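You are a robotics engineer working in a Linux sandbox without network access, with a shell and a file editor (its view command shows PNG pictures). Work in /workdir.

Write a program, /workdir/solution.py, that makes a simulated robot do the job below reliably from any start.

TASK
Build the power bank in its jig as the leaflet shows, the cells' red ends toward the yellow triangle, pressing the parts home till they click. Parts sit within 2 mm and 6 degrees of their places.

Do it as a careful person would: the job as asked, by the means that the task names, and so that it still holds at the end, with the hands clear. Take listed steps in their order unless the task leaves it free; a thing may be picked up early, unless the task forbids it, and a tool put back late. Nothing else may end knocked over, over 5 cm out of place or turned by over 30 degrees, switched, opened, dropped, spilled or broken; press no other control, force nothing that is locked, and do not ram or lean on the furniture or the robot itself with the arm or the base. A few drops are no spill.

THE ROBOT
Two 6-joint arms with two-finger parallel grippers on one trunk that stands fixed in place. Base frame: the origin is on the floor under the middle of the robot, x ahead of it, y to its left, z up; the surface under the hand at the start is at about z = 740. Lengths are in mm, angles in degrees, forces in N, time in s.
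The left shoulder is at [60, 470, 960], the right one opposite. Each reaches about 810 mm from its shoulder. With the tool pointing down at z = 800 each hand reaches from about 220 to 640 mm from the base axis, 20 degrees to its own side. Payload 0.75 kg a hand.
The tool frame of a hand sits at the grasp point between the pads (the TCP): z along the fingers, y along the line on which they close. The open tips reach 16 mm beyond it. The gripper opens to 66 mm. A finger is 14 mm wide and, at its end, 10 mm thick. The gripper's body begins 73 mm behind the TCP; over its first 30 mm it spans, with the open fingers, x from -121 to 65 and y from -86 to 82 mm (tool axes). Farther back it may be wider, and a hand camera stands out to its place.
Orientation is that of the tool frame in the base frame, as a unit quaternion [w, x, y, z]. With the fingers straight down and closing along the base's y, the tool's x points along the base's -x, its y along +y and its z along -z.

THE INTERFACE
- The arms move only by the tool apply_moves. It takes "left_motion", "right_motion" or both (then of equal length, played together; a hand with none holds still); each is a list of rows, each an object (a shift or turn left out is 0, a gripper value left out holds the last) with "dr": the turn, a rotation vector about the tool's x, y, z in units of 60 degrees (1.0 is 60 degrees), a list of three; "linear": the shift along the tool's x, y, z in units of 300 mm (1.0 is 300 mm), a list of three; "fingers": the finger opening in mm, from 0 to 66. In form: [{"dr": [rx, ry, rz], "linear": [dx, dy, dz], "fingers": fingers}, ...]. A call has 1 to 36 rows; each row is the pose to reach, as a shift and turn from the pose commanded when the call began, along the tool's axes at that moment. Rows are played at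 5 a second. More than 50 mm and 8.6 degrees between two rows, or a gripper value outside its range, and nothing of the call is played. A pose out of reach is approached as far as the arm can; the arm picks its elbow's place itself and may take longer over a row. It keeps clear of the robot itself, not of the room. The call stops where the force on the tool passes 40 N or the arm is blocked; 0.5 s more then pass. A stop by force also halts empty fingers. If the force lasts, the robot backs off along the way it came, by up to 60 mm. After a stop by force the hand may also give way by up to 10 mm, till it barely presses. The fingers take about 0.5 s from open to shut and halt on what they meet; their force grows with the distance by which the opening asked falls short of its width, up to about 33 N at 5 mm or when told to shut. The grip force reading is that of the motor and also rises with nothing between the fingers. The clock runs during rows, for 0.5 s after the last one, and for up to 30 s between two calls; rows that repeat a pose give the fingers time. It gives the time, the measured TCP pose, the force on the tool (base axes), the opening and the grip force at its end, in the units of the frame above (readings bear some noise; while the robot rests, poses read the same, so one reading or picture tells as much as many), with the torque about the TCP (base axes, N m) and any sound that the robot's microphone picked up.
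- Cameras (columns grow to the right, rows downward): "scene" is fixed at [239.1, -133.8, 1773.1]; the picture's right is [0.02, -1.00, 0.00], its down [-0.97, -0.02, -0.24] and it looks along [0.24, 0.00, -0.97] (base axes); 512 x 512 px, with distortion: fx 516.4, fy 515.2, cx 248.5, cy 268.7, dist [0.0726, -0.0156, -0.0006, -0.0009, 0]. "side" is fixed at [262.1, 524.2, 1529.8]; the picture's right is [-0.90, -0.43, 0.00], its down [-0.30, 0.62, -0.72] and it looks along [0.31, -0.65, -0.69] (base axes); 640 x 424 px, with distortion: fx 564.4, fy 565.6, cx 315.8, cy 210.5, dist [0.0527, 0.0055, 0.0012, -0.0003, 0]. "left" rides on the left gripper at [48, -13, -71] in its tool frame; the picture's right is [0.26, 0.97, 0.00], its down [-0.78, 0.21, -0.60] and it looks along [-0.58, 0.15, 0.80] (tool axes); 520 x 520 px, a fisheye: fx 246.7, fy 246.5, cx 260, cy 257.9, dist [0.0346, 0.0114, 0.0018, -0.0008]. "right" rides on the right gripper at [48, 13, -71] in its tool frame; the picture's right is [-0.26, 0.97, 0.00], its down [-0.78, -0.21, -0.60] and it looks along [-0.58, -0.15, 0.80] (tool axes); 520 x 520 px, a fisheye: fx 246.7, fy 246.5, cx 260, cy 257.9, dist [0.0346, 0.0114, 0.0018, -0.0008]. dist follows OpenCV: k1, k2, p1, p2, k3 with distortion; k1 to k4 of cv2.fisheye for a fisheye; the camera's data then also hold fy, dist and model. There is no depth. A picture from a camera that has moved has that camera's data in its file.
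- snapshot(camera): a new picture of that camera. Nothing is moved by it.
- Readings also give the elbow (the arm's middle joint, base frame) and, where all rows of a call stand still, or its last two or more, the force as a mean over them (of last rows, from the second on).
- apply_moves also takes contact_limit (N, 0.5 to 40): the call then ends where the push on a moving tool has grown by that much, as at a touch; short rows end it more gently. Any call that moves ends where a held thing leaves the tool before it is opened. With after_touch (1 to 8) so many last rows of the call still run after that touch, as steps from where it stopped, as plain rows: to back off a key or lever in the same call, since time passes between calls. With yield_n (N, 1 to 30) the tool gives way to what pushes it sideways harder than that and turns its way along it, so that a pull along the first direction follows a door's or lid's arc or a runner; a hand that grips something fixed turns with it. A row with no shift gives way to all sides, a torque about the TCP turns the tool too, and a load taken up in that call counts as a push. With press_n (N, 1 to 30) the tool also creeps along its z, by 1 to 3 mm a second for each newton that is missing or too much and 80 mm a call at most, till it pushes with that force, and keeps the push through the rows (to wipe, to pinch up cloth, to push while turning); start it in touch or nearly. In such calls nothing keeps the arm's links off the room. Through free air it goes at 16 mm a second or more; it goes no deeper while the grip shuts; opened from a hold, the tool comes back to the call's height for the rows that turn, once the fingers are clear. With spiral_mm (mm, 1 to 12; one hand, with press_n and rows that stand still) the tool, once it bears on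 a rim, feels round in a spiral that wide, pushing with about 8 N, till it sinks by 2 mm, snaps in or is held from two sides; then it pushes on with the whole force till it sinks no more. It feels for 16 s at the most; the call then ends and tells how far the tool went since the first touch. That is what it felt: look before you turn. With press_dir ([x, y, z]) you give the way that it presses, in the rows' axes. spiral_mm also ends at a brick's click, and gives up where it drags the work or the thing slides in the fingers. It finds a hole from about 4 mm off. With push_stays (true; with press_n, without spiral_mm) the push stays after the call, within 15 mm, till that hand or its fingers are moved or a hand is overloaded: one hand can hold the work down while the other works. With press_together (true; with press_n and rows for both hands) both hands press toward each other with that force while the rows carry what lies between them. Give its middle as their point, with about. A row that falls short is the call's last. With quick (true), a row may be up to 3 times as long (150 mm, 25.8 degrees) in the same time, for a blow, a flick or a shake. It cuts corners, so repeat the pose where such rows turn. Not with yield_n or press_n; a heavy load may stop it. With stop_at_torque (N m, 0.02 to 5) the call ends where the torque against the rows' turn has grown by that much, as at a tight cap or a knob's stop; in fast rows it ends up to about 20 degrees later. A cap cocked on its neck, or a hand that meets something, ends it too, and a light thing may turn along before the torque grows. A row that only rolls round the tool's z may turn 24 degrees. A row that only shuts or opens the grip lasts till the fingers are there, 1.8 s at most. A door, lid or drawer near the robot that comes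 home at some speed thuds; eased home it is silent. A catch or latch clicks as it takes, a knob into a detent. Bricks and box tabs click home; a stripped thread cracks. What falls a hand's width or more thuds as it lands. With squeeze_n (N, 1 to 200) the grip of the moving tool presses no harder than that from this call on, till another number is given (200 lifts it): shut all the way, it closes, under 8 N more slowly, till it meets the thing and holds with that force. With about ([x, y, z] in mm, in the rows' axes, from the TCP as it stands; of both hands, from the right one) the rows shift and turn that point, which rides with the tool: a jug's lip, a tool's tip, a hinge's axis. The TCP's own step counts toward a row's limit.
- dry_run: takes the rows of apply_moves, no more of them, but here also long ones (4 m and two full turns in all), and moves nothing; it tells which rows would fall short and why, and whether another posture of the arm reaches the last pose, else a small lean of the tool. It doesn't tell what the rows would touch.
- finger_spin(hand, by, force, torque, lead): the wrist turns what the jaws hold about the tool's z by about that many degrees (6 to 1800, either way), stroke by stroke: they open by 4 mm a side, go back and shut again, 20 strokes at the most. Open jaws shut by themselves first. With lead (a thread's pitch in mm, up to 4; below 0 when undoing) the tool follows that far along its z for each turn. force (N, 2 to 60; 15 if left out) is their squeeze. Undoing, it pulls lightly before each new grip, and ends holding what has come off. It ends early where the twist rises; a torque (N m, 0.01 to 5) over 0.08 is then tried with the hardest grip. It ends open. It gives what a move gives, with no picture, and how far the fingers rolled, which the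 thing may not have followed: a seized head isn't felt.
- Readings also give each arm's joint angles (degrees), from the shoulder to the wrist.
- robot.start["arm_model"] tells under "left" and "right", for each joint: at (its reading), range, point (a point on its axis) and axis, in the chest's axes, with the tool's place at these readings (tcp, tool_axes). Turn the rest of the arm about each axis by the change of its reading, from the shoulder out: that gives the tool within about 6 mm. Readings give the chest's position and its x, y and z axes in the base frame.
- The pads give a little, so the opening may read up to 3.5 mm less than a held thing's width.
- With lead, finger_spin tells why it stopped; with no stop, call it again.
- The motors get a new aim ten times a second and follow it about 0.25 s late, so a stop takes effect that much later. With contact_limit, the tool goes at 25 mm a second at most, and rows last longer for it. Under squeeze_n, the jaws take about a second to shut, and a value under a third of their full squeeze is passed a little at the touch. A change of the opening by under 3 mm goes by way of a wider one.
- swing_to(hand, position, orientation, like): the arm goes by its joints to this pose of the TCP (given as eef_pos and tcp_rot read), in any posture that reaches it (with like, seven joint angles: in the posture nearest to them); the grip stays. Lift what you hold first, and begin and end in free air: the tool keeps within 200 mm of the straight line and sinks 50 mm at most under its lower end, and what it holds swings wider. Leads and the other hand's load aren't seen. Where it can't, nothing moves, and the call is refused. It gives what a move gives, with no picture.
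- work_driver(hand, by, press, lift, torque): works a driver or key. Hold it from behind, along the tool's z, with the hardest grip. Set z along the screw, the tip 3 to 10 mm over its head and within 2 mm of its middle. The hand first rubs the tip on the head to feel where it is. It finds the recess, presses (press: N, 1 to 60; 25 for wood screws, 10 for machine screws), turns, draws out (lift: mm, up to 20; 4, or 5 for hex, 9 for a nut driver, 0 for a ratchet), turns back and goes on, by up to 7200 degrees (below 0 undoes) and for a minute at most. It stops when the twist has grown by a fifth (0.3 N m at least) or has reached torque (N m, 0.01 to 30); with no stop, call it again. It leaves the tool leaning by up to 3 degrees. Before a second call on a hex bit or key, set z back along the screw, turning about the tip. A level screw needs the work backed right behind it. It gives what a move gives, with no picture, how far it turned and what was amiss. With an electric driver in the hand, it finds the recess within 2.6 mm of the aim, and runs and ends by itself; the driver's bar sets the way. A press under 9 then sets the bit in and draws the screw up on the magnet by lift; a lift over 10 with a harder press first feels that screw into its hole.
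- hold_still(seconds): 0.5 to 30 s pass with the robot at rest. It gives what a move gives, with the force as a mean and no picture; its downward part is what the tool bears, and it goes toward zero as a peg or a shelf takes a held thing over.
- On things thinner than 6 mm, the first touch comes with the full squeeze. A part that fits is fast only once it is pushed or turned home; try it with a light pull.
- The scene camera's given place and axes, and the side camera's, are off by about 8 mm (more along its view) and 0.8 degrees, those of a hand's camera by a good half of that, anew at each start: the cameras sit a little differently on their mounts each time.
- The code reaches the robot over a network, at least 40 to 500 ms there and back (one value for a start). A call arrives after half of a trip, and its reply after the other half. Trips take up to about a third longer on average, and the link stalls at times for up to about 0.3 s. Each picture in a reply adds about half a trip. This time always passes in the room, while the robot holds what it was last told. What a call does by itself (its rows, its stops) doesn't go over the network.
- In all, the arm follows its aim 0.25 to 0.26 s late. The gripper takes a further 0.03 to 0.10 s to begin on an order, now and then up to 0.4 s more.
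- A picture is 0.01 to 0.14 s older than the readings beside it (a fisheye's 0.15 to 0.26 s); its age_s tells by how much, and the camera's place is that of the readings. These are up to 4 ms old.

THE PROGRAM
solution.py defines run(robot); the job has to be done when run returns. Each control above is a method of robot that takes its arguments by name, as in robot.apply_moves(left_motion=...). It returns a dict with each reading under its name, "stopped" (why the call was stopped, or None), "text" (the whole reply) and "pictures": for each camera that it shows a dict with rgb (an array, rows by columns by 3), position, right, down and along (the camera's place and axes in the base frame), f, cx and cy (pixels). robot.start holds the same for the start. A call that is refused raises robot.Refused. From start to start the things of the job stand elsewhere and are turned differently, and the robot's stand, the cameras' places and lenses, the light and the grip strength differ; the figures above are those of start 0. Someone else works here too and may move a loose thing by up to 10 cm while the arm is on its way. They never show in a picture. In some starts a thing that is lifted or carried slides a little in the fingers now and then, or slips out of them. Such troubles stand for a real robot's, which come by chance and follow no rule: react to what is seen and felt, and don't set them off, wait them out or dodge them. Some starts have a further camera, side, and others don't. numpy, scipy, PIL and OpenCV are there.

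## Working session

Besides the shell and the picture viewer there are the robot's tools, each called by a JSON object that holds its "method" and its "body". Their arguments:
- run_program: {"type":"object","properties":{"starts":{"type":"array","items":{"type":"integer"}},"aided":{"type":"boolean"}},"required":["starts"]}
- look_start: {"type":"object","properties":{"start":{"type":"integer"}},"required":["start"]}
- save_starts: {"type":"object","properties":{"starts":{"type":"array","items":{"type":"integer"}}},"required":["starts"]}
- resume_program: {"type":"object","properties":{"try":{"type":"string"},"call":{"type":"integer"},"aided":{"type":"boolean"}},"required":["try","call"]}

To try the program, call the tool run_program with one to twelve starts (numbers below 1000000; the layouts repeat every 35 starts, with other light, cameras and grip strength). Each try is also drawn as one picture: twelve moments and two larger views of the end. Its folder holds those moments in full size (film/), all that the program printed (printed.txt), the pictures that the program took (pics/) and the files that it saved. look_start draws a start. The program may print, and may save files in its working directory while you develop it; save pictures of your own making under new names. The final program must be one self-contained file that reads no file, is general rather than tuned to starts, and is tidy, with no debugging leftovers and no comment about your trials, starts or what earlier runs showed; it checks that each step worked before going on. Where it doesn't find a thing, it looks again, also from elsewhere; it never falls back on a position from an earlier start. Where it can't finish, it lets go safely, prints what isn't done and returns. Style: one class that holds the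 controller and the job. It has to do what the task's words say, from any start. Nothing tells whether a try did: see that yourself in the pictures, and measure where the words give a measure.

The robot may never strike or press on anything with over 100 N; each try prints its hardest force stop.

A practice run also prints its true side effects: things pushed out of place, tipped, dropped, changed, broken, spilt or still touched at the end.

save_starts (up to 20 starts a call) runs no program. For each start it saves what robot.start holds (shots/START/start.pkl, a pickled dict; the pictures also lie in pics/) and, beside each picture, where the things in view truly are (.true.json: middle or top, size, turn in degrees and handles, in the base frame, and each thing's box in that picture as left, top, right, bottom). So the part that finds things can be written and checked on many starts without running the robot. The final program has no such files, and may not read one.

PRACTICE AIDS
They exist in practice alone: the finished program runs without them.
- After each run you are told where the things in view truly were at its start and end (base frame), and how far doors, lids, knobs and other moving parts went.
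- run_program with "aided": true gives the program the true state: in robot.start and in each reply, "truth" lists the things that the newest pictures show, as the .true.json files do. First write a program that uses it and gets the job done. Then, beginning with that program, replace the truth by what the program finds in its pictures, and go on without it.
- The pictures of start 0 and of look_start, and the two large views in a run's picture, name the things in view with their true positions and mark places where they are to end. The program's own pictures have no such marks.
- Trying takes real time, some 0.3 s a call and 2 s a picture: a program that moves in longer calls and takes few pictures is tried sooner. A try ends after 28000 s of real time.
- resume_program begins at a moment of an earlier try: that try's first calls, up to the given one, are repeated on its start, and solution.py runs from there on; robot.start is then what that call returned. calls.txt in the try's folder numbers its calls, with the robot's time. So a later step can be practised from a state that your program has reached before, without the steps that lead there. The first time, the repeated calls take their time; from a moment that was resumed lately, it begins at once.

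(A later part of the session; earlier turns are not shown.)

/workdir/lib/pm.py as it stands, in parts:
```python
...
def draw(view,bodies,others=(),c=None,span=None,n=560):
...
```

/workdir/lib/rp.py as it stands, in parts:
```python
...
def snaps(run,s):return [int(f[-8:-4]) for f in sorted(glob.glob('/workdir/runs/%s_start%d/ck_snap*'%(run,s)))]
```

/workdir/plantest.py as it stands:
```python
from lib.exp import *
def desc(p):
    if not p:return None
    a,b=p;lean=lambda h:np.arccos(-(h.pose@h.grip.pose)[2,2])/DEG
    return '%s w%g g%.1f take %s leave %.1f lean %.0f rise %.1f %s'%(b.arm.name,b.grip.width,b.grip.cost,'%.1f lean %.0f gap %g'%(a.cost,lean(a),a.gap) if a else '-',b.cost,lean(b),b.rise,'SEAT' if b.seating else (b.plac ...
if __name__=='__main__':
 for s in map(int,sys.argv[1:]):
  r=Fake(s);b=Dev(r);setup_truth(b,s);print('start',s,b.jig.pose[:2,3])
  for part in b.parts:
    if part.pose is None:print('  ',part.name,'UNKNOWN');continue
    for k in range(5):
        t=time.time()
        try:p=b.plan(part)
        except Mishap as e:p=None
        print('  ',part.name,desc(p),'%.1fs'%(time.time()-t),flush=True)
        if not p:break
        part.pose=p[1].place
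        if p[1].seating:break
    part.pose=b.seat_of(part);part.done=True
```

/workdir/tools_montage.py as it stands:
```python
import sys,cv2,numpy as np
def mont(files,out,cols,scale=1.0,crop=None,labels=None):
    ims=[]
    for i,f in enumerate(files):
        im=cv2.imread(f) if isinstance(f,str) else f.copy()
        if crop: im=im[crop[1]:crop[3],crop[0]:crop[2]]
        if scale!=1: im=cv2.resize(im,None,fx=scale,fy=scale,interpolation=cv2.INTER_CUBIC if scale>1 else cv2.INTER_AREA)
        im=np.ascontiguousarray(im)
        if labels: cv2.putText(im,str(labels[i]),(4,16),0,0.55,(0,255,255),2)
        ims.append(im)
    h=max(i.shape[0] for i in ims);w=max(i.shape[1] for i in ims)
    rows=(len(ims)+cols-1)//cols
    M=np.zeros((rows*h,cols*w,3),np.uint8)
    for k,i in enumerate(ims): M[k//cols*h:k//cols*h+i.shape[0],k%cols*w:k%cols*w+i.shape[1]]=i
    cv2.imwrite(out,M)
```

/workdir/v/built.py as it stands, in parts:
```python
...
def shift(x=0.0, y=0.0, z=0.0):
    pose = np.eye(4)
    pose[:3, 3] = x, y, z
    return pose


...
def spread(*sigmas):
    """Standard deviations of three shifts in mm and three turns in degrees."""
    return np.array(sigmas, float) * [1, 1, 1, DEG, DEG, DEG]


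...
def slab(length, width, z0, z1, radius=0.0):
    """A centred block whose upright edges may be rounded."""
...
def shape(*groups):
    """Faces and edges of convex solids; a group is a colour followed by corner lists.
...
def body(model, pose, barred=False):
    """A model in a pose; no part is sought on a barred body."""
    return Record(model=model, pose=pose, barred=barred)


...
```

```bash
cd /workdir; cat src/i_sight.py
```

```text
    # ------------------------------------------------------------------- sight

    def scenery(self, *without):
        """The bodies of all things whose place is known."""
        things = [thing for thing in [self.jig, self.tray] + self.parts
                  if thing.pose is not None and not any(thing is other for other in without)]
        fixed = [body(CRADLES, self.tray.pose), body(DESK, np.eye(4))]
        return [body(thing.model, thing.pose) for thing in things] + self.obstacles + fixed

    def aim_view(self, view):
        """Gives a hand camera's picture the pose that the calibration has for it."""
        arm = view.arm
        tool = self.hand(arm, view.joints)
        view.pose = tool @ camera_mount(arm.side, self.state[arm.slots])
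        view.fingers = finger_bodies(tool, view.gap)
        if arm.held:
            arm.held.pose = tool @ arm.held.in_hand

    def snapshot(self, arm):
        view = view_of(self.note(self.robot.snapshot(camera=arm.name))["pictures"][arm.name])
        rows, columns = np.indices(view.usable.shape)
        view.usable[(np.hypot(columns - view.centre[0], rows - view.centre[1]) > 285) | (rows > 450)] = 0
        view.arm, view.joints, view.gap = arm, arm.joints, arm.gap
        self.aim_view(view)
        return view

    def landmark_pose(self, landmark, state):
        x, y, yaw = state[landmark.slots]
        return shift(x, y, TABLE) @ turn(z=yaw)

    def learn(self, view, found, predict, floor):
        """Kalman update by a fit; predict gives the fitted thing in the camera's frame for a state."""
        handle = inverse(view.pose) @ found.handle @ twist(found.step)
        seen = inverse(view.pose) @ found.motion @ view.pose @ predict(self.state)
        damping = np.linalg.inv(np.eye(6) + found.information * floor ** 2)
        information, pull = damping @ found.information, damping @ found.pull
        prior, state = np.linalg.inv(self.covariance), self.state.copy()

        def offset(values):
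            return untwist(inverse(handle) @ predict(values) @ inverse(seen) @ handle)

        for _ in range(2):
            now = offset(state)
            slopes = np.array([offset(state + step) - now for step in np.eye(len(state)) * 0.01]).T / 0.01
            covariance = np.linalg.inv(prior + slopes.T @ information @ slopes)
            state = state + covariance @ (slopes.T @ (pull - information @ now) - prior @ (state - self.state))
        self.state, self.covariance = state, (covariance + covariance.T) / 2
        self.place_landmarks()

    def place_landmarks(self):
        """Puts the jig and the parts board where the calibration has them; the parts go along."""
        for landmark in (self.jig, self.tray):
            pose = self.landmark_pose(landmark, self.state)
            for part in self.parts:
                if part.pose is not None and part.done == (landmark is self.jig):
                    part.pose = pose @ inverse(landmark.pose) @ part.pose
            landmark.pose = pose

    def calibrate_mount(self, arm, views):
        """Finds where the camera sits from the fingers, which stay sharp in the mean of several pictures."""
        def mount(state):
            return camera_mount(arm.side, state[arm.slots])

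        view = Record(**vars(views[0]))
        view.tones, view.pose, view.fingers = np.mean([v.tones for v in views], 0), mount(self.state), []
        fingers = finger_bodies(np.eye(4), np.mean([v.gap for v in views]))
        trials = [fit([view], fingers[:2], fingers[2:] + [body(BACKDROP, np.eye(4))], shift(z=TIP),
                      spread(5, 5, 5, 0.5, 0.5, 0.5), 12, (8, 5, 3, 2), np.r_[depth * view.pose[:3, 2], 0, 0, 0])
                  for depth in (0, -5, 5, -10, 10)]
        found = max(trials, key=lambda trial: trial.score)
        if found.score > 0.8:
            self.learn(view, found, lambda state: inverse(mount(state)), spread(0.12, 0.12, 0.2, 0.4, 0.4, 0.3))
        return found.score > 0.8

    def register(self, arm, view, landmark, guess=np.eye(4)):
        """Fits the jig or the parts board in a picture and refines the calibration by it."""
        group = [body(landmark.model, guess @ landmark.pose)]
        others = [body(thing.model, guess @ thing.pose) for thing in self.scenery(landmark)]
        edges = outline(view, group, others)
        if edges.weight.sum() < 50:
            return False
        handle = shift(*np.average(edges.points, 0, np.linalg.norm(edges.points - view.pose[:3, 3], axis=1) ** -2))
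        found = fit([view], group, others, handle, spread(3, 3, 3, 1, 1, 1), 0, (6, 4, 3, 2), rigid=True)
        if found.score < 0.6:
            return False

        def predict(state):
            camera = self.hand(arm, view.joints, state) @ camera_mount(arm.side, state[arm.slots])
            return inverse(camera) @ self.landmark_pose(landmark, state)

        found.motion = found.motion @ guess
        self.learn(view, found, predict, spread(0.4, 0.4, 0.5, 0.2, 0.2, 0.15))
        self.aim_view(view)
        return True

    def look(self, arm):
        """A picture of a hand's camera, calibrated by the jig and the parts board in it."""
        self.place_landmarks()
        view = self.snapshot(arm)
        for landmark in (self.jig, self.tray):
            self.register(arm, view, landmark)
        return view

    def viewpoint(self, arm, point, yaw, offset=(0, 0, 0)):
        """A tool pose that has a point at an offset, turned by yaw and leaning no more than the reach asks."""
        outward = turn(z=np.arctan2(*(point - arm.shoulder)[1::-1]) / DEG)
        for lean in range(0, 45, 5):
            pose = shift(*point) @ outward @ turn(y=-lean) @ inverse(outward) @ turn(z=yaw) @ DOWN
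            pose = pose @ inverse(shift(*offset))
            if np.isfinite(self.strain(arm, pose)):
                return pose
        return None

    def overview(self, camera="scene"):
        """A picture of a fixed camera with both arms out of the way; what has changed since its first is marked."""
        if camera not in self.robot.start["pictures"]:
            raise Mishap(f"there is no {camera} camera")
        for arm in self.arms:
            self.park(arm)
        view = view_of(self.robot.snapshot(camera=camera)["pictures"][camera])
        change = cv2.GaussianBlur(view.tones - self.first_tones.setdefault(camera, view.tones), None, 1.5)
        view.novelty = np.clip(np.linalg.norm(change, axis=-1) / 6, 1, 3)
        if self.calibrated:
            self.align(view)
        return view

    def find_fixtures(self, view):
        """Finds the jig and the parts board, up to the error in the camera's place, which both share."""
        stocked = [body(KINDS[name].model, stand_of(name)) for name in STANDS]
        for landmark, extras in ((self.tray, stocked), (self.jig, [])):
            score, pose = spot_fixture(view, [body(landmark.model, np.eye(4))] + extras)
            if score < 0.55:
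                raise Mishap(f"the {landmark.name} is not to be seen")
            others = [body(thing.model, pose @ thing.pose) for thing in extras] + [body(DESK, np.eye(4))]
            pose = fit([view], [body(landmark.model, pose)], others, pose, spread(5, 5, 0.1, 0.1, 0.1, 3), 0,
                       (4, 3, 2), rigid=True).motion @ pose
            self.state[landmark.slots] = *pose[:2, 3], heading(pose)
            landmark.pose = self.landmark_pose(landmark, self.state)
        x, y = (self.jig.pose - self.tray.pose)[:2, 3] * DEG
        shared = np.array([[1, 0, -y], [0, 1, x], [0, 0, 1], [1, 0, 0], [0, 1, 0], [0, 0, 1]]) * (15, 15, 1.5)
        self.covariance[30:, 30:] = shared @ shared.T + np.diag([2, 2, 0.7] * 2) ** 2
        for part in self.parts:
            if part.name in STANDS:
                part.pose = self.tray.pose @ stand_of(part.name)

    def calibrate(self, arm, views, landmarks):
        """Calibrates an arm by its pictures; tells in how many of them the first landmark was found."""
        for first in (1, 0):
            self.calibrate_mount(arm, views[first::2])
        found = 0
        for view in views:
            for landmark in landmarks:
                self.aim_view(view)
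                guess = rough_fit(view, self.scenery()) if found < 4 else np.eye(4)
                found += self.register(arm, view, landmark, guess) and landmark is landmarks[0]
        return found

    def survey(self, arm, landmarks, stops):
        """Calibrates an arm from several stops, each an offset from the first landmark and a yaw."""
        self.take_turn(arm)
        for turned in (0, 25):
            views = []
            for *offset, yaw in stops:
                pose = self.viewpoint(arm, landmarks[0].pose[:3, 3] + offset, yaw - np.sign(yaw + 1) * turned)
                if pose is not None:
                    self.travel(arm, pose, (66, 24)[len(views) % 2])
                    views.append(self.snapshot(arm))
            if len(views) > 1 and self.calibrate(arm, views, landmarks) > 2:
                return
        raise Mishap(f"the {arm.name} camera does not find the {landmarks[0].name}")

    def align(self, view):
        """Corrects the pose of a fixed camera by the jig and the parts board."""
        group = [body(landmark.model, landmark.pose) for landmark in (self.jig, self.tray)]
        found = fit([view], group, self.scenery(self.jig, self.tray), view.pose, spread(8, 8, 12, 1, 1, 1.5), 40,
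                    (4, 3, 2), rigid=True)
        view.pose = inverse(found.motion) @ view.pose
        return found.score

    def map_obstacles(self, view):
        self.obstacles = []
        grid = level_grid(shift(self.tray.pose[0, 3] + 130, self.tray.pose[1, 3], TABLE + 2), 580, 1100, 2)
        self.obstacles = obstacles_in(plan_view(view, self.scenery(), grid))

    def prepare(self):
        """Finds the jig and the parts board, calibrates both arms and maps what stands around."""
        self.state, self.covariance, self.calibrated = np.zeros(36), np.diag(STATE_SPREAD ** 2), False
        for arm in self.arms:
            self.synchronise(arm)
        view = self.overview()
        try:
            self.find_fixtures(view)
        except Mishap:
            view = self.overview("side")
            self.find_fixtures(view)
        self.map_obstacles(view)
        self.survey(self.left, (self.jig, self.tray), LEFT_STOPS)
        self.survey(self.right, (self.tray, self.jig), RIGHT_STOPS)
        self.calibrated = True
        self.map_obstacles(self.overview())

    # ----------------------------------------------------------- finding parts

    def lookouts(self, place):
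        """Two arms with tool poses from which to see a place from different sides, best across its x axis."""
        point, options = place[:3, 3], []
        relief = [np.maximum(heights, TABLE + 24) for heights in relief_of(self.scenery())]
        for arm, yaw in product(self.arms, range(0, 360, 30)):
            pose = self.viewpoint(arm, point, yaw, (-15, 0, 45))
            if pose is not None:
                rise = max(finger_overlap(relief, pose, 66)[2] + 12, hand_overlap(relief, pose) + 5, 0)
                pose = shift(z=rise) @ pose
                sight = unit((pose @ camera_mount(arm.side, self.state[arm.slots]))[:3, 3] - point)
                roll = abs(self.solve(arm, pose)[5] - arm.joints[5])
                cost = 0.15 * self.strain(arm, pose) + rise / 20 + 0.3 * arm.parked + roll / 1000
                options.append(Record(arm=arm, pose=pose, sight=sight, cost=cost))
        options = [option for option in options if np.isfinite(option.cost)]

        def cost_of(pair):
            first, second = pair
            between = first.sight - second.sight
            return (1.1 * first.cost + second.cost + 2 * (first.arm is not second.arm)
                    - 3 * abs(between @ place[:3, 0]) - 3 * np.linalg.norm(between))

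        return min(product(options, options), key=cost_of, default=())

    def locate(self, part, views, place):
        """The best fit of a part near a place, whichever way it lies there; its last pose is favoured."""
        model, others = part.model, self.scenery(part)
        relief, size = relief_of(others), np.linalg.norm(model.high - model.low)
        level, grain = height_at(relief[0], place[:3, 3]), max(0.8, size / 70)
        grid = level_grid(shift(*place[:2, 3], min(level, TABLE + 45)), size + 75, size + 75, grain)
        plan = plan_view(views[0], others, grid)
        guesses = [(3, pose) for pose in (part.last_seen, self.seat_of(part))
                   if pose is not None and np.hypot(*(pose - place)[:2, 3]) < 25]
        for pose in placings(plan, part.kind, int(25 / grain)):
            sight = pose[:3, 3] - plan.origin
            rise = min(height_at(relief[0], pose[:3, 3]), TABLE + 45) - grid[0, 0, 2]
            pose = shift(*(sight * rise / sight[2])) @ pose
            tilted, bonus = leaning(model, pose, relief), -4 * (pose[2, 2] < -0.5)
            guesses += [(bonus, pose)] + [(bonus, tilted)] * int(np.abs(apply(tilted - pose, model.corners)).max() > 2)

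        def fitted(bonus, pose, sigma):
            found = fit(views, [body(model, pose)], others, shift(*pose[:3, 3]), sigma, 4, (7, 4, 3, 2))
            merit = (found.score - 0.3) * found.count + bonus if found.count else -np.inf
            return Record(merit=merit, bonus=bonus, score=found.score, pose=found.motion @ pose)

        sigma = spread(3, 3, 1.5, 3, 3, 5)
        best = max((fitted(bonus, pose, keeping_level(pose, sigma)) for bonus, pose in guesses),
                   key=lambda found: found.merit)
        tilted = fitted(best.bonus, best.pose, sigma * 2)
        best = tilted if tilted.score > best.score + 0.1 and tilted.merit > best.merit else best
        best.pose = red_end_first(views, best.pose) if model is CELL else self.likelier(part, best.pose)
        return best

    def likelier(self, part, pose):
        """Of the two poses in which a part looks alike, the one that it has reached with the lesser change.

        A part not seen before stands upright, or has toppled off the edge of the parts board.
        """
        def change(option):
            foot = (0, 0, part.model.low[2])
            if part.last_seen is None:
                return (np.abs(apply(inverse(self.tray.pose) @ option, foot)) - TRAY.high)[:2].max() - 50 * option[2, 2]
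            turned = np.linalg.norm((option @ part.kind.twins - part.last_seen)[:, :3, :3], axis=(1, 2)).min()
            return turned + 0.02 * np.linalg.norm(apply(option, foot) - apply(part.last_seen, foot))

        return pose if part.kind.alike is None else min(pose, pose @ part.kind.alike, key=change)

    def grounded(self, part, pose, error=0.0):
        """A pose of a part; if it lies level, it is put on what it nearly stands on, which is higher by error."""
        level = pose[2, 3] + 3 - cast(self.scenery(part), pose[:3, 3] + 3 * UP, -UP[None])[0][0]
        rested = standing(part.model, pose, max(level, TABLE) + error)
        return rested if lies_level(pose) and -2.5 - abs(error) < rested[2, 3] - pose[2, 3] < 8 else pose

    def misfit(self, part, pose, view):
        """How badly a part in a pose explains the colours in a picture, against how badly its absence does."""
        others = self.scenery(part)
        plan = plan_view(view, others, level_grid(shift(*pose[:3, 3]), 200, 200, 1.5))
        colours, owners = rendered([body(part.model, pose)] + others, plan.origin, plan.grid)
        covered = (owners == 0) & plan.visible
        errors = [np.linalg.norm((plan.seen - cv2.GaussianBlur(expected, None, 1)) @ OPPONENT.T, axis=-1)[covered].sum()
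                  for expected in (np.where(covered[..., None], colours, plan.expected), plan.expected)]
        return (errors[0] + 1e-6) / (errors[1] + 1e-6)

    def inspect(self, part, place):
        """Looks at a place from two sides and fits a part there."""
        views = []
        for lookout in self.lookouts(place):
            self.take_turn(lookout.arm)
            self.travel(lookout.arm, lookout.pose, 66)
            views.append(self.look(lookout.arm))
        for view in views:
            self.aim_view(view)
        found = self.locate(part, views, place) if views else NOTHING
        if found.merit > 0 and min(self.misfit(part, found.pose, view) for view in views) > 1.25:
            found.merit = min(found.merit / 4, LEAST_MERIT - 1)
        return found

    def places_for(self, part, view):
        """The places in a picture where a part may lie."""
        grid = level_grid(shift(self.tray.pose[0, 3] + 110, self.tray.pose[1, 3] + 50, TABLE + 11), 600, 760, 1.5)
        return [spot.pose for spot in candidates(plan_view(view, self.scenery(part), grid), part.kind, 3)]

    def searched_places(self, part, view):
        """Where to look for a part: where it was, then where the scene camera and the hands see something like it."""
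        if part.last_seen is not None:
            yield part.last_seen
        if view is not None:
            yield from self.places_for(part, view)[:1]
        yield from self.places_for(part, self.overview())
        for arm, landmark in ((self.right, self.tray), (self.left, self.jig)):
            for ahead in (-60, 100):
                pose = self.viewpoint(arm, landmark.pose[:3, 3] + (ahead, 0, 200), 0)
                if pose is not None:
                    self.take_turn(arm)
                    self.travel(arm, pose, 66)
                    yield from self.places_for(part, self.look(arm))[:2]

    def find(self, part, view=None):
        """Inspects one place after the other till a part is found."""
        part.pose, best, tried = None, NOTHING, []
        for place in self.searched_places(part, view):
            if all(np.hypot(*(place - other)[:2, 3]) > 12 for other in tried):
                tried.append(place)
                best = max(best, self.inspect(part, place), key=lambda found: found.merit)
            enough = POOR_MATCH if best.merit > HIGH_MERIT else GOOD_MATCH - 0.04 * max(len(tried) - 2, 0)
            if best.score > enough and best.merit > LEAST_MERIT:
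                break
        if best.score < POOR_MATCH:
            self.step.searches += 1
            raise Mishap(f"the {part.name} is not to be found")
        part.pose = part.last_seen = self.grounded(part, best.pose)
        part.doubtful |= part.pose[2, 2] < 0.7

    def take_stock(self):
        """Looks over the table and finds the loose parts that are not yet seen or have moved, large ones first."""
        view = self.overview()
        for part in sorted(self.parts, key=lambda part: -np.prod(part.model.high - part.model.low)):
            unseen = part.pose is None or part.last_seen is None
            if not part.done and (unseen or self.misfit(part, part.pose, view) >= 1):
                self.lose(part)
                try:
                    self.find(part, view)
                except Mishap:
                    self.recover()

    def lose(self, part):
        """Forgets where a part is, except as the first place to look."""
        if part.pose is not None:
            part.pose, part.last_seen = None, part.pose
```

```bash
cd /workdir; cat lg; cat fm.py | head -40; cat lib/rp.py; cat mc1.py; ./lg 040 48 95 130 | cut -c1-200 | head -120
```

```text
#!/bin/bash
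# lg run start from to : compact log
f=$(ls -d /workdir/runs/$1_start$2)/log.txt
awk -v a=${3:-0} -v b=${4:-99999} '{n=$1; gsub(/[\[\]]/,"",n); if (n+0>=a && n+0<=b) print}' $f | grep -v ' asm ' | sed -E 's/ up1.00//g; s/ +/ /g; s/\[ /[/g; s/ \]/]/g; s/; the commanded pose is now the measured one//; s/ t0\)/)/' | cut -c1-190
# fm.py out cols run:start:n,n,n ...   montage of fit pictures (last view only unless n ends with +)
import sys,glob,cv2
from tools_montage import mont
ims=[];L=[]
for a in sys.argv[3:]:
    r,s,ns=a.split(':')
    for n in ns.split(','):
        im=cv2.imread(glob.glob('/workdir/runs/%s_start%s/f%03d_*'%(r,s,int(n.strip('+'))))[0])
        for k in range(0 if n.endswith('+') else im.shape[1]-300,im.shape[1],300):ims.append(im[:,k:k+300]);L.append(s+'#'+n)
mont(ims,'/workdir/v/%s.png'%sys.argv[1],int(sys.argv[2]),labels=L)
# replay of traced runs
from lib.exp import *
import lib.trace as TR
os.remove('log.txt')
def ck(run,s,n,cls=None):
    d='/workdir/runs/%s_start%d/'%(run,s);r=Fake(s)
    class B(cls or PowerBankBuilder):load=TR.Traced.load
    b=B(r);e=b.load(d+'ck_snap%04d.pkl'%n)
    r.pic=dict(e['pic'],rgb=cv2.imdecode(e['pic']['rgb'],1));arm=b.left if e['arm']=='left' else b.right
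    return b,arm,b.snapshot(arm)
def snaps(run,s):return [int(f[-8:-4]) for f in sorted(glob.glob('/workdir/runs/%s_start%d/ck_snap*'%(run,s)))]
# how often can a displaced part not be taken?
from lib.rp import *
import re
rng=np.random.default_rng(int(sys.argv[2]) if len(sys.argv)>2 else 0)
def loadck(path):
    s=int(re.search(r'start(\d+)',path)[1]);r=Fake(s)
    class B(PowerBankBuilder):load=TR.Traced.load
    b=B(r);b.load(path);return b
def rest(model,pose,relief):
    for _ in range(3):pose=leaning(model,pose,relief)
    return shift(z=overlap(relief[:1],apply(pose,skin(model.corners,2)))[0])@pose
def cases(mode,n):
    files=sorted(glob.glob('/workdir/runs/03[89]_start*/ck_step*.pkl'));out=[]
    while len(out)<n:
        f=files[rng.integers(len(files))];i=int(f[-6:-4]);b=loadck(f);part=b.parts[i]
        if part.pose is None:continue
        b.choose_among_equals(part) if part.name=='cell' and rng.random()<0 else None
        relief=relief_of(b.scenery(part));p0=part.pose;seat=b.seat_of(part)
        if mode=='person':
            for _ in range(20):
                a,d=rng.uniform(0,2*np.pi),rng.uniform(40,100)
                pose=shift(d*np.cos(a),d*np.sin(a))@spun(p0,rng.uniform(-40,40))
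                pts=apply(pose,skin(part.model.corners,3));h=height_at(relief[3],pts);l=height_at(relief[0],pts)
                if h.max()-l.min()<0.3 and h.max()<746 and pts[:,0].min()>225:break
            else:continue
            pose=standing(part.model,pose,l.min())
        else:
            t=rng.uniform(0,1)**1.5;c=p0[:3,3]*(1-t)+seat[:3,3]*t+rng.normal(0,25 if part.name=='cell' else 10,3)
            dy=(heading(seat)-heading(p0)+180)%360-180
            st=part.kind.stances[0] if len(part.kind.stances)<3 or rng.random()<0.4 else part.kind.stances[rng.integers(2,len(part.kind.stances))]
            pose=shift(c[0],c[1],800)@turn(z=heading(p0)+dy*t+rng.normal(0,12))@st
            pose=rest(part.model,pose,relief)
            if abs((inverse(shift(*pose[:3,3])@st)@pose)[:3,:3]@st[2,:3]@st[2,:3])<0.8 and 0:continue
        out.append((f,i,pose))
    return out
def judge(f,i,pose):
    b=loadck(f);part=b.parts[i];part.pose=pose
    for a in b.arms:a.held=None
    if b.lies_in_seat(part):return 'seat',0
    h=b.easiest_hold(part,pose,b.relief_around(part))
    if np.isfinite(h.cost):return 'hold',h.cost
    if part.name=='cell':
        class Stop(Exception):pass
        def tt(arm):raise Stop
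        b.take_turn=tt
        try:b.roll_free(part)
        except Stop:return 'roll',0
    try:return 'turn',b.turning_hold(part).cost
    except Mishap:return 'NONE',0
if __name__=='__main__':
    mode=sys.argv[1];fn='scratch/mc_%s.pkl'%mode
    if not os.path.exists(fn):pickle.dump(cases(mode,300),open(fn,'wb'))
    C=pickle.load(open(fn,'rb'));import collections;R=collections.defaultdict(collections.Counter);bad=[]
    for k,(f,i,pose) in enumerate(C):
        r,c=judge(f,i,pose);R[STEPS[i][0]][r if c<15 or r!='hold' else 'tight']+=1
        if r in('NONE','turn'):bad.append(k);print(k,r,f[14:25],STEPS[i][0],pose[:3,3].round(),'h%.0f'%heading(pose),'tilt %.0f'%(np.arccos(np.abs(pose[2,:3]).max())/DEG),flush=True)
    for k,v in R.items():print(k,dict(v))
    pickle.dump(bad,open('scratch/mc_bad_%s.pkl'%mode,'wb'))
 95 290 locate port panel at [518. -105.] 0.68 m90 (516.9 -104.2 754.6 h-177.6) #8 6.3s
 100 308 locate charge board at [479. -61.] 0.59 m152 (478.9 -61.4 755.6 h-0.6) #9 3.5s
 107 332 locate torch panel at [695. -329.] 0.96 m83 (690.6 -328.3 747.5 h15.3) #10 5.7s
 113 354 locate indicator at [479. -119.] 0.90 m223 (478.5 -119.3 758.7 h-0.5) #11 5.2s
 118 372 locate window at [478. -209.] 0.83 m82 (477.6 -209.3 754.2 h-0.6) #12 3.2s
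 124 392 locate button at [263. -455.] 0.04 m-22 (248.0 -435.4 747.5 h10.0) #13 3.3s
 127 405 overview scene
```

```bash
cd /workdir; grep -n 'upper shell' runs/040_start48/log.txt | head -5; ./lg 040 48 560 760 | grep -v locate | head -130; ls runs/040_start48 | grep -v '^f[0-9]' | grep -v ck_snap
```

```text
9:  59   170   locate upper shell at [ 327. -138.] 0.88 m386 (326.5 -138.0 758.9 h-0.6 up1.00)  #2 3.3s
260: 514  1349 STEP 10 upper shell cpu 217 mem 263
261: 514  1349  plan upper shell right w47.8 g3.3 take 0.4 lean 8 gap 63.8 leave 0.8 lean 8 rise 0.0 SEAT 0.2s
262: 516  1352   refit upper shell 0.98 354 [ 0.49 -0.73  0.4  -0.04 -0.12 -0.11] (326.1 -140.1 759.5 h-0.7 up1.00)  #98
263: 518  1354   refit upper shell 0.87 767 [-0.39  0.43  0.64  0.07 -0.06  0.06] (325.6 -139.7 759.5 h-0.7 up1.00)  #99
 566 1476 settle 7 [1.46 2.84 7.14]
 566 1476 RECOVER the fingers do not get around the upper shell
 573 1488 plan upper shell right w47.8 g10.0 take 4.1 lean 8 gap 56.8 leave 0.5 lean 0 rise 0.0 (array([325., -140., 758.]), 179, 'up1.0') 0.5s
 576 1502 refit upper shell 0.93 328 [0.05 -0.22 0.24 0.85 -0.02 -0.04] (325.0 -96.0 755.2 h-1.7 up0.99) #108
 578 1504 refit upper shell 0.93 929 [-0.1 0.17 -0.18 0.63 -0.06 -0.01] (324.9 -95.8 755.0 h-1.8 up0.99) #109
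 [582] stopped in row 8 (right hand): the force on the tool passed its limit at 40 N (the readings are from after the stop) 
 582 1516 RECOVER the right arm was stopped: stopped in row 8 (right hand): the force on the tool passed its limit at 40 N (the readings are from after the stop)
 587 1526 overview scene
 587 1526 plan upper shell right w47.8 g10.0 take 9.6 lean 9 gap 51.8 leave 0.6 lean 0 rise 0.0 (array([326., -140., 758.]), -1, 'up1.0') 0.6s
 590 1535 refit upper shell 0.93 288 [-0.5 -0.14 0.29 1.29 -0.17 -0.08] (324.4 -95.9 755.3 h-1.8 up0.98) #110
 592 1537 refit upper shell 0.93 570 [-0.01 0.01 0.05 0. -0.03 0.05] (324.4 -95.9 755.4 h-1.8 up0.98) #111
 599 1558 settle 7 [1.71 2.69 9.13]
 599 1558 RECOVER the fingers do not get around the upper shell
 606 1571 plan upper shell right w47.8 g15.8 take 1.5 lean 7 gap 56.8 leave 0.4 lean 0 rise 0.0 (array([326., -140., 758.]), -1, 'up1.0') 0.6s
 609 1585 refit upper shell 0.92 299 [-0.02 -0.67 0.59 2.21 -0.15 -0.06] (325.0 -96.2 755.2 h-1.7 up0.99) #113
 611 1587 refit upper shell 0.92 619 [0.12 0.09 -0.05 0.55 -0.11 -0.02] (325.1 -96.1 755.2 h-1.8 up0.99) #114
 [615] stopped in row 10 (right hand): the force on the tool passed its limit at 40 N (the readings are from after the stop) 
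 615 1600 RECOVER the right arm was stopped: stopped in row 10 (right hand): the force on the tool passed its limit at 40 N (the readings are from after the stop)
 620 1610 overview scene
 620 1610 plan upper shell right w49 g11.5 take 6.6 lean 1 gap 58 leave 1.7 lean 11 rise 0.0 (array([326., -140., 758.]), -1, 'up1.0') 0.6s
 623 1619 refit upper shell 0.91 256 [0.26 0.32 0.48 -0.08 -0.11 0.06] (325.4 -95.8 755.7 h-1.7 up0.99) #115
 625 1621 refit upper shell 0.87 515 [0.04 0.19 0.19 0.51 0.11 -0.03] (325.5 -95.6 755.9 h-1.7 up0.98) #116
 632 1642 settle 7 [2.51 2.34 6.98]
 632 1642 RECOVER the fingers do not get around the upper shell
 639 1655 plan upper shell right w47.8 g15.8 take 3.5 lean 7 gap 51.8 leave 0.5 lean 0 rise 0.0 (array([326., -140., 758.]), -1, 'up1.0') 0.8s
 641 1664 refit upper shell 0.94 150 [-0.18 -0.12 0.49 1.27 -0.19 -0.13] (324.7 -95.7 754.8 h-1.7 up0.99) #118
 643 1666 refit upper shell 0.96 453 [0.02 0.03 0.2 0.52 0.17 0.04] (324.7 -95.7 755.0 h-1.7 up0.99) #119
 [647] stopped in row 11 (right hand): the force on the tool passed its limit at 40 N (the readings are from after the stop) 
 647 1679 RECOVER the right arm was stopped: stopped in row 11 (right hand): the force on the tool passed its limit at 40 N (the readings are from after the stop)
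 652 1688 overview scene
 652 1688 plan upper shell right w47.8 g10.0 take 13.5 lean 9 gap 51.8 leave 1.3 lean 0 rise 0.0 (array([326., -140., 758.]), 179, 'up1.0') 0.6s
 655 1696 refit upper shell 0.94 332 [0.27 -0.2 0.05 -0.25 0.06 -0.03] (325.0 -95.9 755.1 h-1.7 up0.99) #120
 657 1698 refit upper shell 0.86 702 [0.15 0.41 -0.17 0.63 -0.18 -0.01] (325.1 -95.4 754.9 h-1.7 up0.99) #121
 664 1720 settle 7 [1.62 2.78 8.79]
 664 1720 RECOVER the fingers do not get around the upper shell
 671 1732 plan upper shell right w47.8 g10.0 take 10.0 lean 7 gap 56.8 leave 1.4 lean 0 rise 0.0 (array([326., -140., 758.]), -1, 'up1.0') 0.6s
 673 1739 refit upper shell 0.92 284 [-0.54 -0.51 0.66 2.73 -0.33 -0.04] (324.5 -95.8 755.2 h-1.7 up0.99) #123
 675 1741 refit upper shell 0.92 577 [-0.01 0.04 0.12 0.38 -0.04 0.02] (324.5 -95.7 755.3 h-1.7 up0.98) #124
 [679] stopped in row 10 (right hand): the force on the tool passed its limit at 40 N (the readings are from after the stop) 
 679 1754 RECOVER the right arm was stopped: stopped in row 10 (right hand): the force on the tool passed its limit at 40 N (the readings are from after the stop)
 684 1764 overview scene
 684 1764 plan upper shell right w49 g11.5 take 4.7 lean 1 gap 58 leave 2.5 lean 11 rise 0.0 (array([326., -140., 758.]), 179, 'up1.0') 0.7s
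 687 1773 refit upper shell 0.89 540 [0.55 0.65 -0.11 -3.53 0.52 0.03] (325.0 -95.1 755.2 h-1.7 up0.99) #125
 689 1775 refit upper shell 0.82 1160 [0. 0.02 -0.27 1.88 -0.35 0.11] (325.0 -95.1 754.9 h-1.6 up0.99) #126
 696 1796 settle 7 [0.72 2.3 6.42]
 696 1796 RECOVER the fingers do not get around the upper shell
 703 1808 plan upper shell right w47.8 g15.8 take 7.8 lean 7 gap 51.8 leave 0.9 lean 0 rise 0.0 (array([326., -140., 758.]), 179, 'up1.0') 0.6s
 706 1821 refit upper shell 0.94 150 [-0.18 -0.19 0.6 0.91 -0.21 -0.24] (324.9 -95.6 754.8 h-1.8 up0.99) #128
 708 1823 refit upper shell 0.96 455 [-0.04 0. 0.2 0.47 0.25 0.05] (324.8 -95.6 755.0 h-1.7 up0.99) #129
 [712] stopped in row 8 (right hand): the force on the tool passed its limit at 40 N (the readings are from after the stop) 
 712 1835 RECOVER the right arm was stopped: stopped in row 8 (right hand): the force on the tool passed its limit at 40 N (the readings are from after the stop)
 717 1844 overview scene
 717 1844 plan upper shell right w47.8 g15.8 take 9.8 lean 9 gap 51.8 leave 1.2 lean 0 rise 0.0 (array([326., -140., 758.]), 179, 'up1.0') 0.8s
 720 1854 refit upper shell 0.92 304 [0.66 -0.23 0.39 1.38 -0.11 -0.09] (325.5 -95.9 755.4 h-1.8 up0.98) #130
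 722 1856 refit upper shell 0.91 629 [-0.11 0. -0.15 0.1 0.09 0.] (325.4 -95.9 755.2 h-1.8 up0.98) #131
 [727] stopped in row 10 (right hand): the force on the tool passed its limit at 40 N (the readings are from after the stop) 
 727 1872 RECOVER the right arm was stopped: stopped in row 10 (right hand): the force on the tool passed its limit at 40 N (the readings are from after the stop)
 729 1874 plan upper shell right w49 g11.5 take 9.2 lean 1 gap 58 leave 2.6 lean 11 rise 0.0 (array([326., -140., 758.]), -1, 'up1.0') 0.7s
 731 1877 refit upper shell 0.91 256 [0.13 0.2 0.31 -0.22 -0.09 0.16] (325.5 -95.7 755.5 h-1.6 up0.99) #132
 733 1879 refit upper shell 0.88 515 [-0.07 0.21 0.01 0.51 -0.02 -0.08] (325.5 -95.4 755.5 h-1.7 up0.98) #133
 740 1900 settle 7 [1.28 2.58 7.05]
 740 1900 RECOVER the fingers do not get around the upper shell
 745 1910 overview scene
 751 1926 plan upper shell right w47.8 g10.0 take 15.0 lean 8 gap 56.8 leave 2.1 lean 0 rise 0.0 (array([326., -140., 758.]), 179, 'up1.0') 0.6s
 754 1940 refit upper shell 0.94 330 [-0.11 -0.35 0.07 0.59 0.06 -0.05] (325.1 -95.7 754.8 h-1.6 up0.99) #135
 756 1942 refit upper shell 0.93 934 [-0.15 0.17 -0. 0.52 -0.06 -0.01] (325.0 -95.5 754.8 h-1.7 up0.99) #136
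calls.txt
ck_over0007.pkl
ck_over0044.pkl
ck_over0045.pkl
ck_over0089.pkl
ck_over0127.pkl
ck_over0536.pkl
ck_over0554.pkl
ck_over0587.pkl
ck_over0620.pkl
ck_over0652.pkl
ck_over0684.pkl
ck_over0717.pkl
ck_over0745.pkl
ck_over0778.pkl
ck_over0814.pkl
ck_over0846.pkl
ck_over0879.pkl
ck_over0914.pkl
ck_over0938.pkl
ck_over0973.pkl
ck_over1007.pkl
ck_over1038.pkl
ck_over1070.pkl
ck_over1103.pkl
ck_over1134.pkl
ck_step00.pkl
ck_step01.pkl
ck_step02.pkl
ck_step03.pkl
ck_step04.pkl
ck_step05.pkl
ck_step06.pkl
ck_step07.pkl
ck_step08.pkl
ck_step09.pkl
ck_step10.pkl
film
film.png
log.txt
pics
printed.txt
solution.py
```

```bash
cd /workdir; ./lg 040 48 514 566 | head -40; ./py fm.py b 3 040:48:102+,106,108,109,111; cat runs/040_start48/printed.txt | tail -5 | cut -c1-300
```

```text
 514 1349 pressed port panel -2.2 clicked 
 514 1349 DONE port panel clicks 9
 514 1349 STEP 10 upper shell cpu 217 mem 263
 514 1349 plan upper shell right w47.8 g3.3 take 0.4 lean 8 gap 63.8 leave 0.8 lean 8 rise 0.0 SEAT 0.2s
 516 1352 refit upper shell 0.98 354 [0.49 -0.73 0.4 -0.04 -0.12 -0.11] (326.1 -140.1 759.5 h-0.7) #98
 518 1354 refit upper shell 0.87 767 [-0.39 0.43 0.64 0.07 -0.06 0.06] (325.6 -139.7 759.5 h-0.7) #99
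 521 1365 settle 3 [-0.86 -0.02 -0.55]
 524 1369 held (0.94) 0.94 458 gap 47.3 [-0.42 0.15 -0.44 0.54 -0.38 -0.12] (325.9 -140.9 781.9 h-0.8) #100
 [525] stopped in row 12 (right hand): the held thing left the tool 
 525 1372 RECOVER the right arm was stopped: stopped in row 12 (right hand): the held thing left the tool
 533 1386 locate upper shell at [341. -54.] 0.14 m-133 (325.5 -82.2 755.5 h-11.7) #101 2.9s
 536 1397 overview scene
 542 1415 locate upper shell at [328. -97.] 0.88 m482 (324.6 -95.7 754.9 h-1.7 up0.99) #102 3.9s
 542 1415 plan upper shell right w47.8 g10.0 take 1.2 lean 8 gap 56.8 leave 0.1 lean 0 rise 0.0 (array([325., -140., 758.]), -1, 'up1.0') 0.5s
 544 1422 refit upper shell 0.94 280 [-0.51 -0.42 0.57 2.12 -0.51 -0.16] (324.2 -96.1 755.4 h-1.8 up0.99) #103
 546 1424 refit upper shell 0.93 572 [0.01 0.04 0.03 0.25 0.12 0.02] (324.2 -96.0 755.5 h-1.8 up0.98) #104
 [549] stopped in row 11 (right hand): the force on the tool passed its limit at 40 N (the readings are from after the stop) 
 549 1434 RECOVER the right arm was stopped: stopped in row 11 (right hand): the force on the tool passed its limit at 40 N (the readings are from after the stop)
 554 1444 overview scene
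 554 1444 plan upper shell right w49 g9.0 take 0.4 lean 1 gap 65 leave 1.4 lean 11 rise 0.0 (array([325., -140., 758.]), 179, 'up1.0') 0.5s
 557 1453 refit upper shell 0.90 539 [0.53 0.44 -0.64 -2.39 0.03 0.14] (324.7 -95.6 754.8 h-1.6 up0.99) #105
 559 1455 refit upper shell 0.86 1123 [0. -0.05 -0.07 0.83 -0.09 0.03] (324.7 -95.6 754.7 h-1.6 up0.99) #106
 566 1476 settle 7 [1.46 2.84 7.14]
 566 1476 RECOVER the fingers do not get around the upper shell
Stopped: the upper shell is not built in: the right arm was stopped: stopped in row 7 (right hand): the force on the tool passed its limit at 40 N (the readings are from after the stop); the commanded pose is now the measured one.
Not built in: upper shell, window.
```

View /workdir/v/b.png

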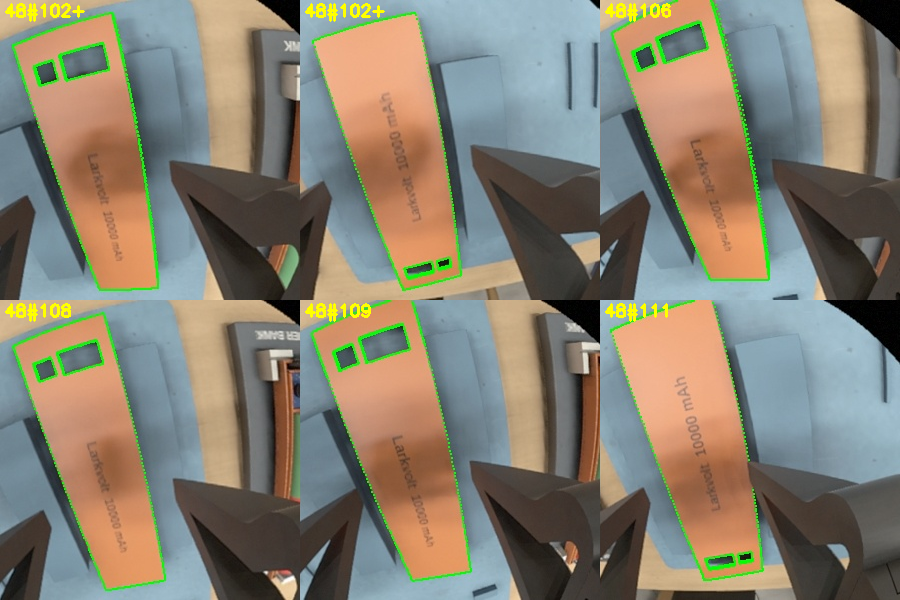

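```bash
cd /workdir; ls runs/040_start48/film; sed -n '546,566p' runs/040_start48/calls.txt | cut -c1-260; cat lib/trace.py | head -70
```

```text
00_0s.png
01_89s.png
02_195s.png
03_405s.png
04_788s.png
05_1080s.png
06_1444s.png
07_1765s.png
08_2244s.png
09_2474s.png
10_2716s.png
11_2963s.png
546 1424.3 s snapshot
547 1428.4 s apply_moves
548 1431.6 s apply_moves
549 1434.2 s apply_moves
550 1435.2 s apply_moves
551 1436.0 s swing_to
552 1440.7 s apply_moves
553 1444.3 s apply_moves
554 1444.4 s snapshot
555 1450.1 s apply_moves
556 1452.8 s apply_moves
557 1452.9 s snapshot
558 1455.0 s apply_moves
559 1455.1 s snapshot
560 1459.1 s apply_moves
561 1462.3 s apply_moves
562 1465.5 s apply_moves
563 1468.7 s apply_moves
564 1471.9 s apply_moves
565 1472.7 s swing_to
566 1475.9 s apply_moves
# traced builder for development runs: everything goes to log.txt
from lib.dev import *
import lib.dev as D, traceback, resource
from plantest import desc
LOG=open('log.txt','w',buffering=1)
_fit=D.fit
def spy_fit(views,group,others,handle,sigma,*a,**k):
    f=_fit(views,group,others,handle,sigma,*a,**k);f.views,f.group,f.others=views,group,others;D.LAST=f;D.ALL=getattr(D,"ALL",[])[-20:]+[f];return f
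D.fit=spy_fit
class Quiet(Spy):
    clock=0;cap=3200
    def __getattr__(s,k):
        f=getattr(s.r,k)
        def g(**kw):
            if s.clock>s.cap:raise TimeoutError('cap')
            r=f(**kw);s.n+=1;s.last=r;s.clock=r.get('clock',s.clock)
            if r.get('truth') is not None:s.truth=r['truth']
            if r.get('stopped') or r.get('heard'):print('      [%d] %s %s'%(s.n,r.get('stopped') or '',r.get('heard') or ''),file=LOG)
            return r
        return g
def pose_txt(p):return 'None' if p is None else '(%.1f %.1f %.1f h%.1f up%.2f)'%(*p[:3,3],heading(p),p[2,2])
class Traced(PowerBankBuilder):
    shots=0;keep=True
    def log(s,*a):print('%4d %5.0f'%(s.robot.n,s.robot.clock),*a,file=LOG)
    def picture(s,views,part,pose,tag):
        Traced.shots+=1
        try:
            ims=[draw(v,[body(part.model,pose)],s.scenery(part),n=300) for v in views[-2:]]
            cv2.imwrite('f%03d_%s.jpg'%(Traced.shots,tag),np.hstack(ims))
        except Exception as e:s.log('draw',e)
        return '#%d'%Traced.shots
    def true(s,part):
        T=[t for t in (true_things(s.robot) or []) if t['name']==TRUE_NAME.get(part.name,part.name)] if s.robot.truth else []
        p=part.pose if part.pose is not None else part.last_seen
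        if not T:return ''
        t=min(T,key=lambda t:np.linalg.norm(t['centre']-p[:3,3])) if p is not None else T[0]
        return 'TRUE(%g %g %g h%g t%g)'%(*t['centre'],(t['yaw']+270)%360-180,t['tilt'])
    def snapshot(s,arm):
        v=super().snapshot(arm)
        if s.keep:p=s.robot.last['pictures'][arm.name];s.save('snap%04d'%s.robot.n,dict(arm=arm.name,pic=dict(p,rgb=cv2.imencode('.png',p['rgb'])[1])))
        return v
    def save(s,tag,extra=None):
        ix=lambda p:None if p is None else [i for i,q in enumerate(s.parts) if q is p][0]
        pickle.dump(dict(clicks=(s.clicks,s.given_up),extra=extra,n=s.robot.n,shots=Traced.shots,state=s.state,cov=s.covariance,jig=s.jig.pose,tray=s.tray.pose,obstacles=s.obstacles,first=s.first_tones if tag.startswith("step") else {},step=dict(vars(s.step),tried=[(a.name,p) for a,p in s.step.tried]),
          arms=[dict(vars(a),held=ix(a.held)) for a in s.arms],parts=[{k:v for k,v in vars(p).items() if k not in('kind','model')} for p in s.parts]),open('ck_%s.pkl'%tag,'wb'))
    def load(s,path):
        d=pickle.load(open(path,'rb'));s.robot.n=d['n'];Traced.shots=d['shots'];s.state,s.covariance=d['state'],d['cov'];s.jig.pose,s.tray.pose=d['jig'],d['tray']
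        s.obstacles,s.calibrated,s.first_tones=d['obstacles'],True,d.get('first',{});vars(s.step).update(d.get('step',{}));s.step.tried=[(getattr(s,a),p) for a,p in s.step.tried]
        for o in s.obstacles:o.model.points=np.vstack(o.model.solids)
        s.parts=[Record(**{'doubtful':False,'home':None,**p},kind=KINDS[p['name']],model=KINDS[p['name']].model) for p in d['parts']]
        s.clicks,s.given_up=d.get('clicks',(sum(p.done for p in s.parts if p.kind.press),0))
        for a,v in zip(s.arms,d['arms']):vars(a).update(v);a.held=None if v['held'] is None else s.parts[v['held']]
        return d['extra']
    def overview(s,camera='scene'):
        v=super().overview(camera);s.log('overview',camera)
        if s.keep:s.save('over%04d'%s.robot.n,s.robot.last['pictures'][camera])
        return v
    def calibrate(s,arm,*a):r=super().calibrate(arm,*a);s.log('calibrate',arm.name,r,s.state[arm.slots]);return r
    def map_obstacles(s,v):super().map_obstacles(v);s.log('obstacles',pose_txt(s.jig.pose),pose_txt(s.tray.pose),*['%s-%s'%(o.model.low[:2].round(),o.model.high[:2].round()) for o in s.obstacles])
    def locate(s,part,views,place):
        t=time.process_time();r=super().locate(part,views,place);keep=part.pose;part.pose=r.pose
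        s.log('  locate',part.name,'at',place[:2,3].round(),'%.2f m%.0f'%(r.score,r.merit),pose_txt(r.pose),s.true(part),s.picture(views,part,r.pose,'loc') if r.pose is not None else '','%.1fs'%(time.process_time()-t));part.pose=keep;return r
    def refit(s,part,views,*a,**k):
        r=super().refit(part,views,*a,**k);f=D.LAST
        s.log('  refit',part.name,'%.2f %d'%(r,f.count),six(twist(f.step)),pose_txt(part.pose),s.true(part),s.picture(views,part,f.motion@f.group[0].pose,'fit'));return r
    def is_caught(s,arm,low):
        r=super().is_caught(arm,low);p=arm.held;s.log('  caught' if r else '  in',six(inverse(s.seat_of(p))@p.pose),'%.1f'%apart(p.kind,p.pose,s.seat_of(p))[1],'low %.1f'%low,'nudge',s.step.nudge,arm.force);return r
    def refit_held(s,arm,view,**k):
        part=arm.held;before=part.in_hand;D.ALL=[];r=super().refit_held(arm,view,**k);f=D.ALL[0];c=shift(*part.grip.touch)
        s.log('  held','(%.2f)'%max(g.score for g in D.ALL),'%.2f %d'%(f.score,f.count),'gap %.1f'%arm.gap,six(inverse(c)@part.in_hand@inverse(before)@c),'SLID'*int(r),pose_txt(part.pose),s.true(part),s.picture([view],part,part.pose,'held'));return r
```

View /workdir/runs/040_start48/film.png

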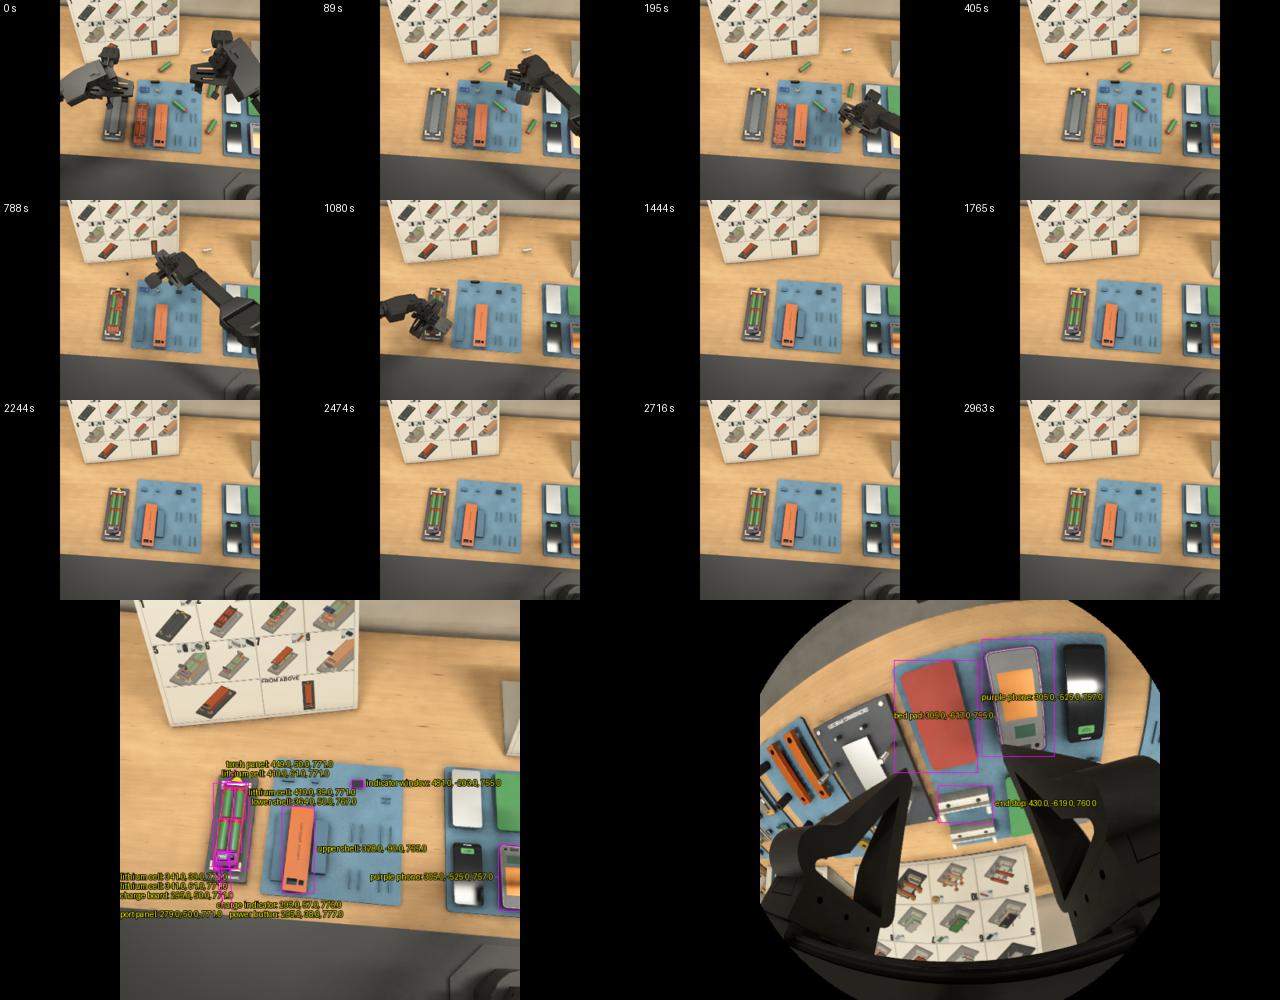

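```bash
cd /workdir; cat > t40.py <<'EOF'
from lib.rp import *
from tools_montage import mont
ims=[]
for n in (539,541,544):
    n=min(snaps('040',48),key=lambda k:abs(k-n))
    b,arm,v=ck('040',48,n);p=b.parts[10]
    pose=p.pose if p.pose is not None else b.tray.pose@shift(-52,72,15)
    others=[body(p.model,pose),body(TRAY,b.tray.pose),body(DESK,np.eye(4))]
    for y in (28,108):
        res=[]
        for h in (11,13,15,17,19,20,21,21.8,23,25):
            m=shape((SLATE,slab(150,30,5,h)+(-52,y,0)))
            f=fit([v],[body(m,b.tray.pose)],others,b.tray.pose,spread(.3,.3,.01,.01,.01,.1),0,(2,2))
            res.append('%g:%.2f'%(h,f.score))
        print(n,y,*res)
    m=shape((SLATE,slab(150,30,5,21.8)+(-52,28,0),slab(150,30,5,13)+(-52,108,0)))
    ims.append(draw(v,[body(m,b.tray.pose)],others,n=400))
mont(ims,'v/b.png',3)
EOF
./py t40.py
```

```text
539 28 11:0.03 13:0.03 15:0.04 17:0.02 19:0.04 20:0.08 21:0.10 21.8:0.09 23:0.06 25:0.05
539 108 11:0.08 13:0.05 15:0.06 17:0.10 19:0.07 20:0.05 21:0.05 21.8:0.07 23:0.08 25:0.07
542 28 11:0.04 13:0.05 15:0.06 17:0.06 19:0.06 20:0.06 21:0.07 21.8:0.07 23:0.13 25:0.07
542 108 11:0.16 13:0.13 15:0.11 17:0.06 19:0.06 20:0.04 21:0.04 21.8:0.04 23:0.10 25:0.20
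544 28 11:0.01 13:0.01 15:0.01 17:0.02 19:0.02 20:0.02 21:0.01 21.8:0.01 23:0.01 25:0.01
544 108 11:0.18 13:0.12 15:0.08 17:0.04 19:0.07 20:0.08 21:0.07 21.8:0.05 23:0.03 25:0.15
```

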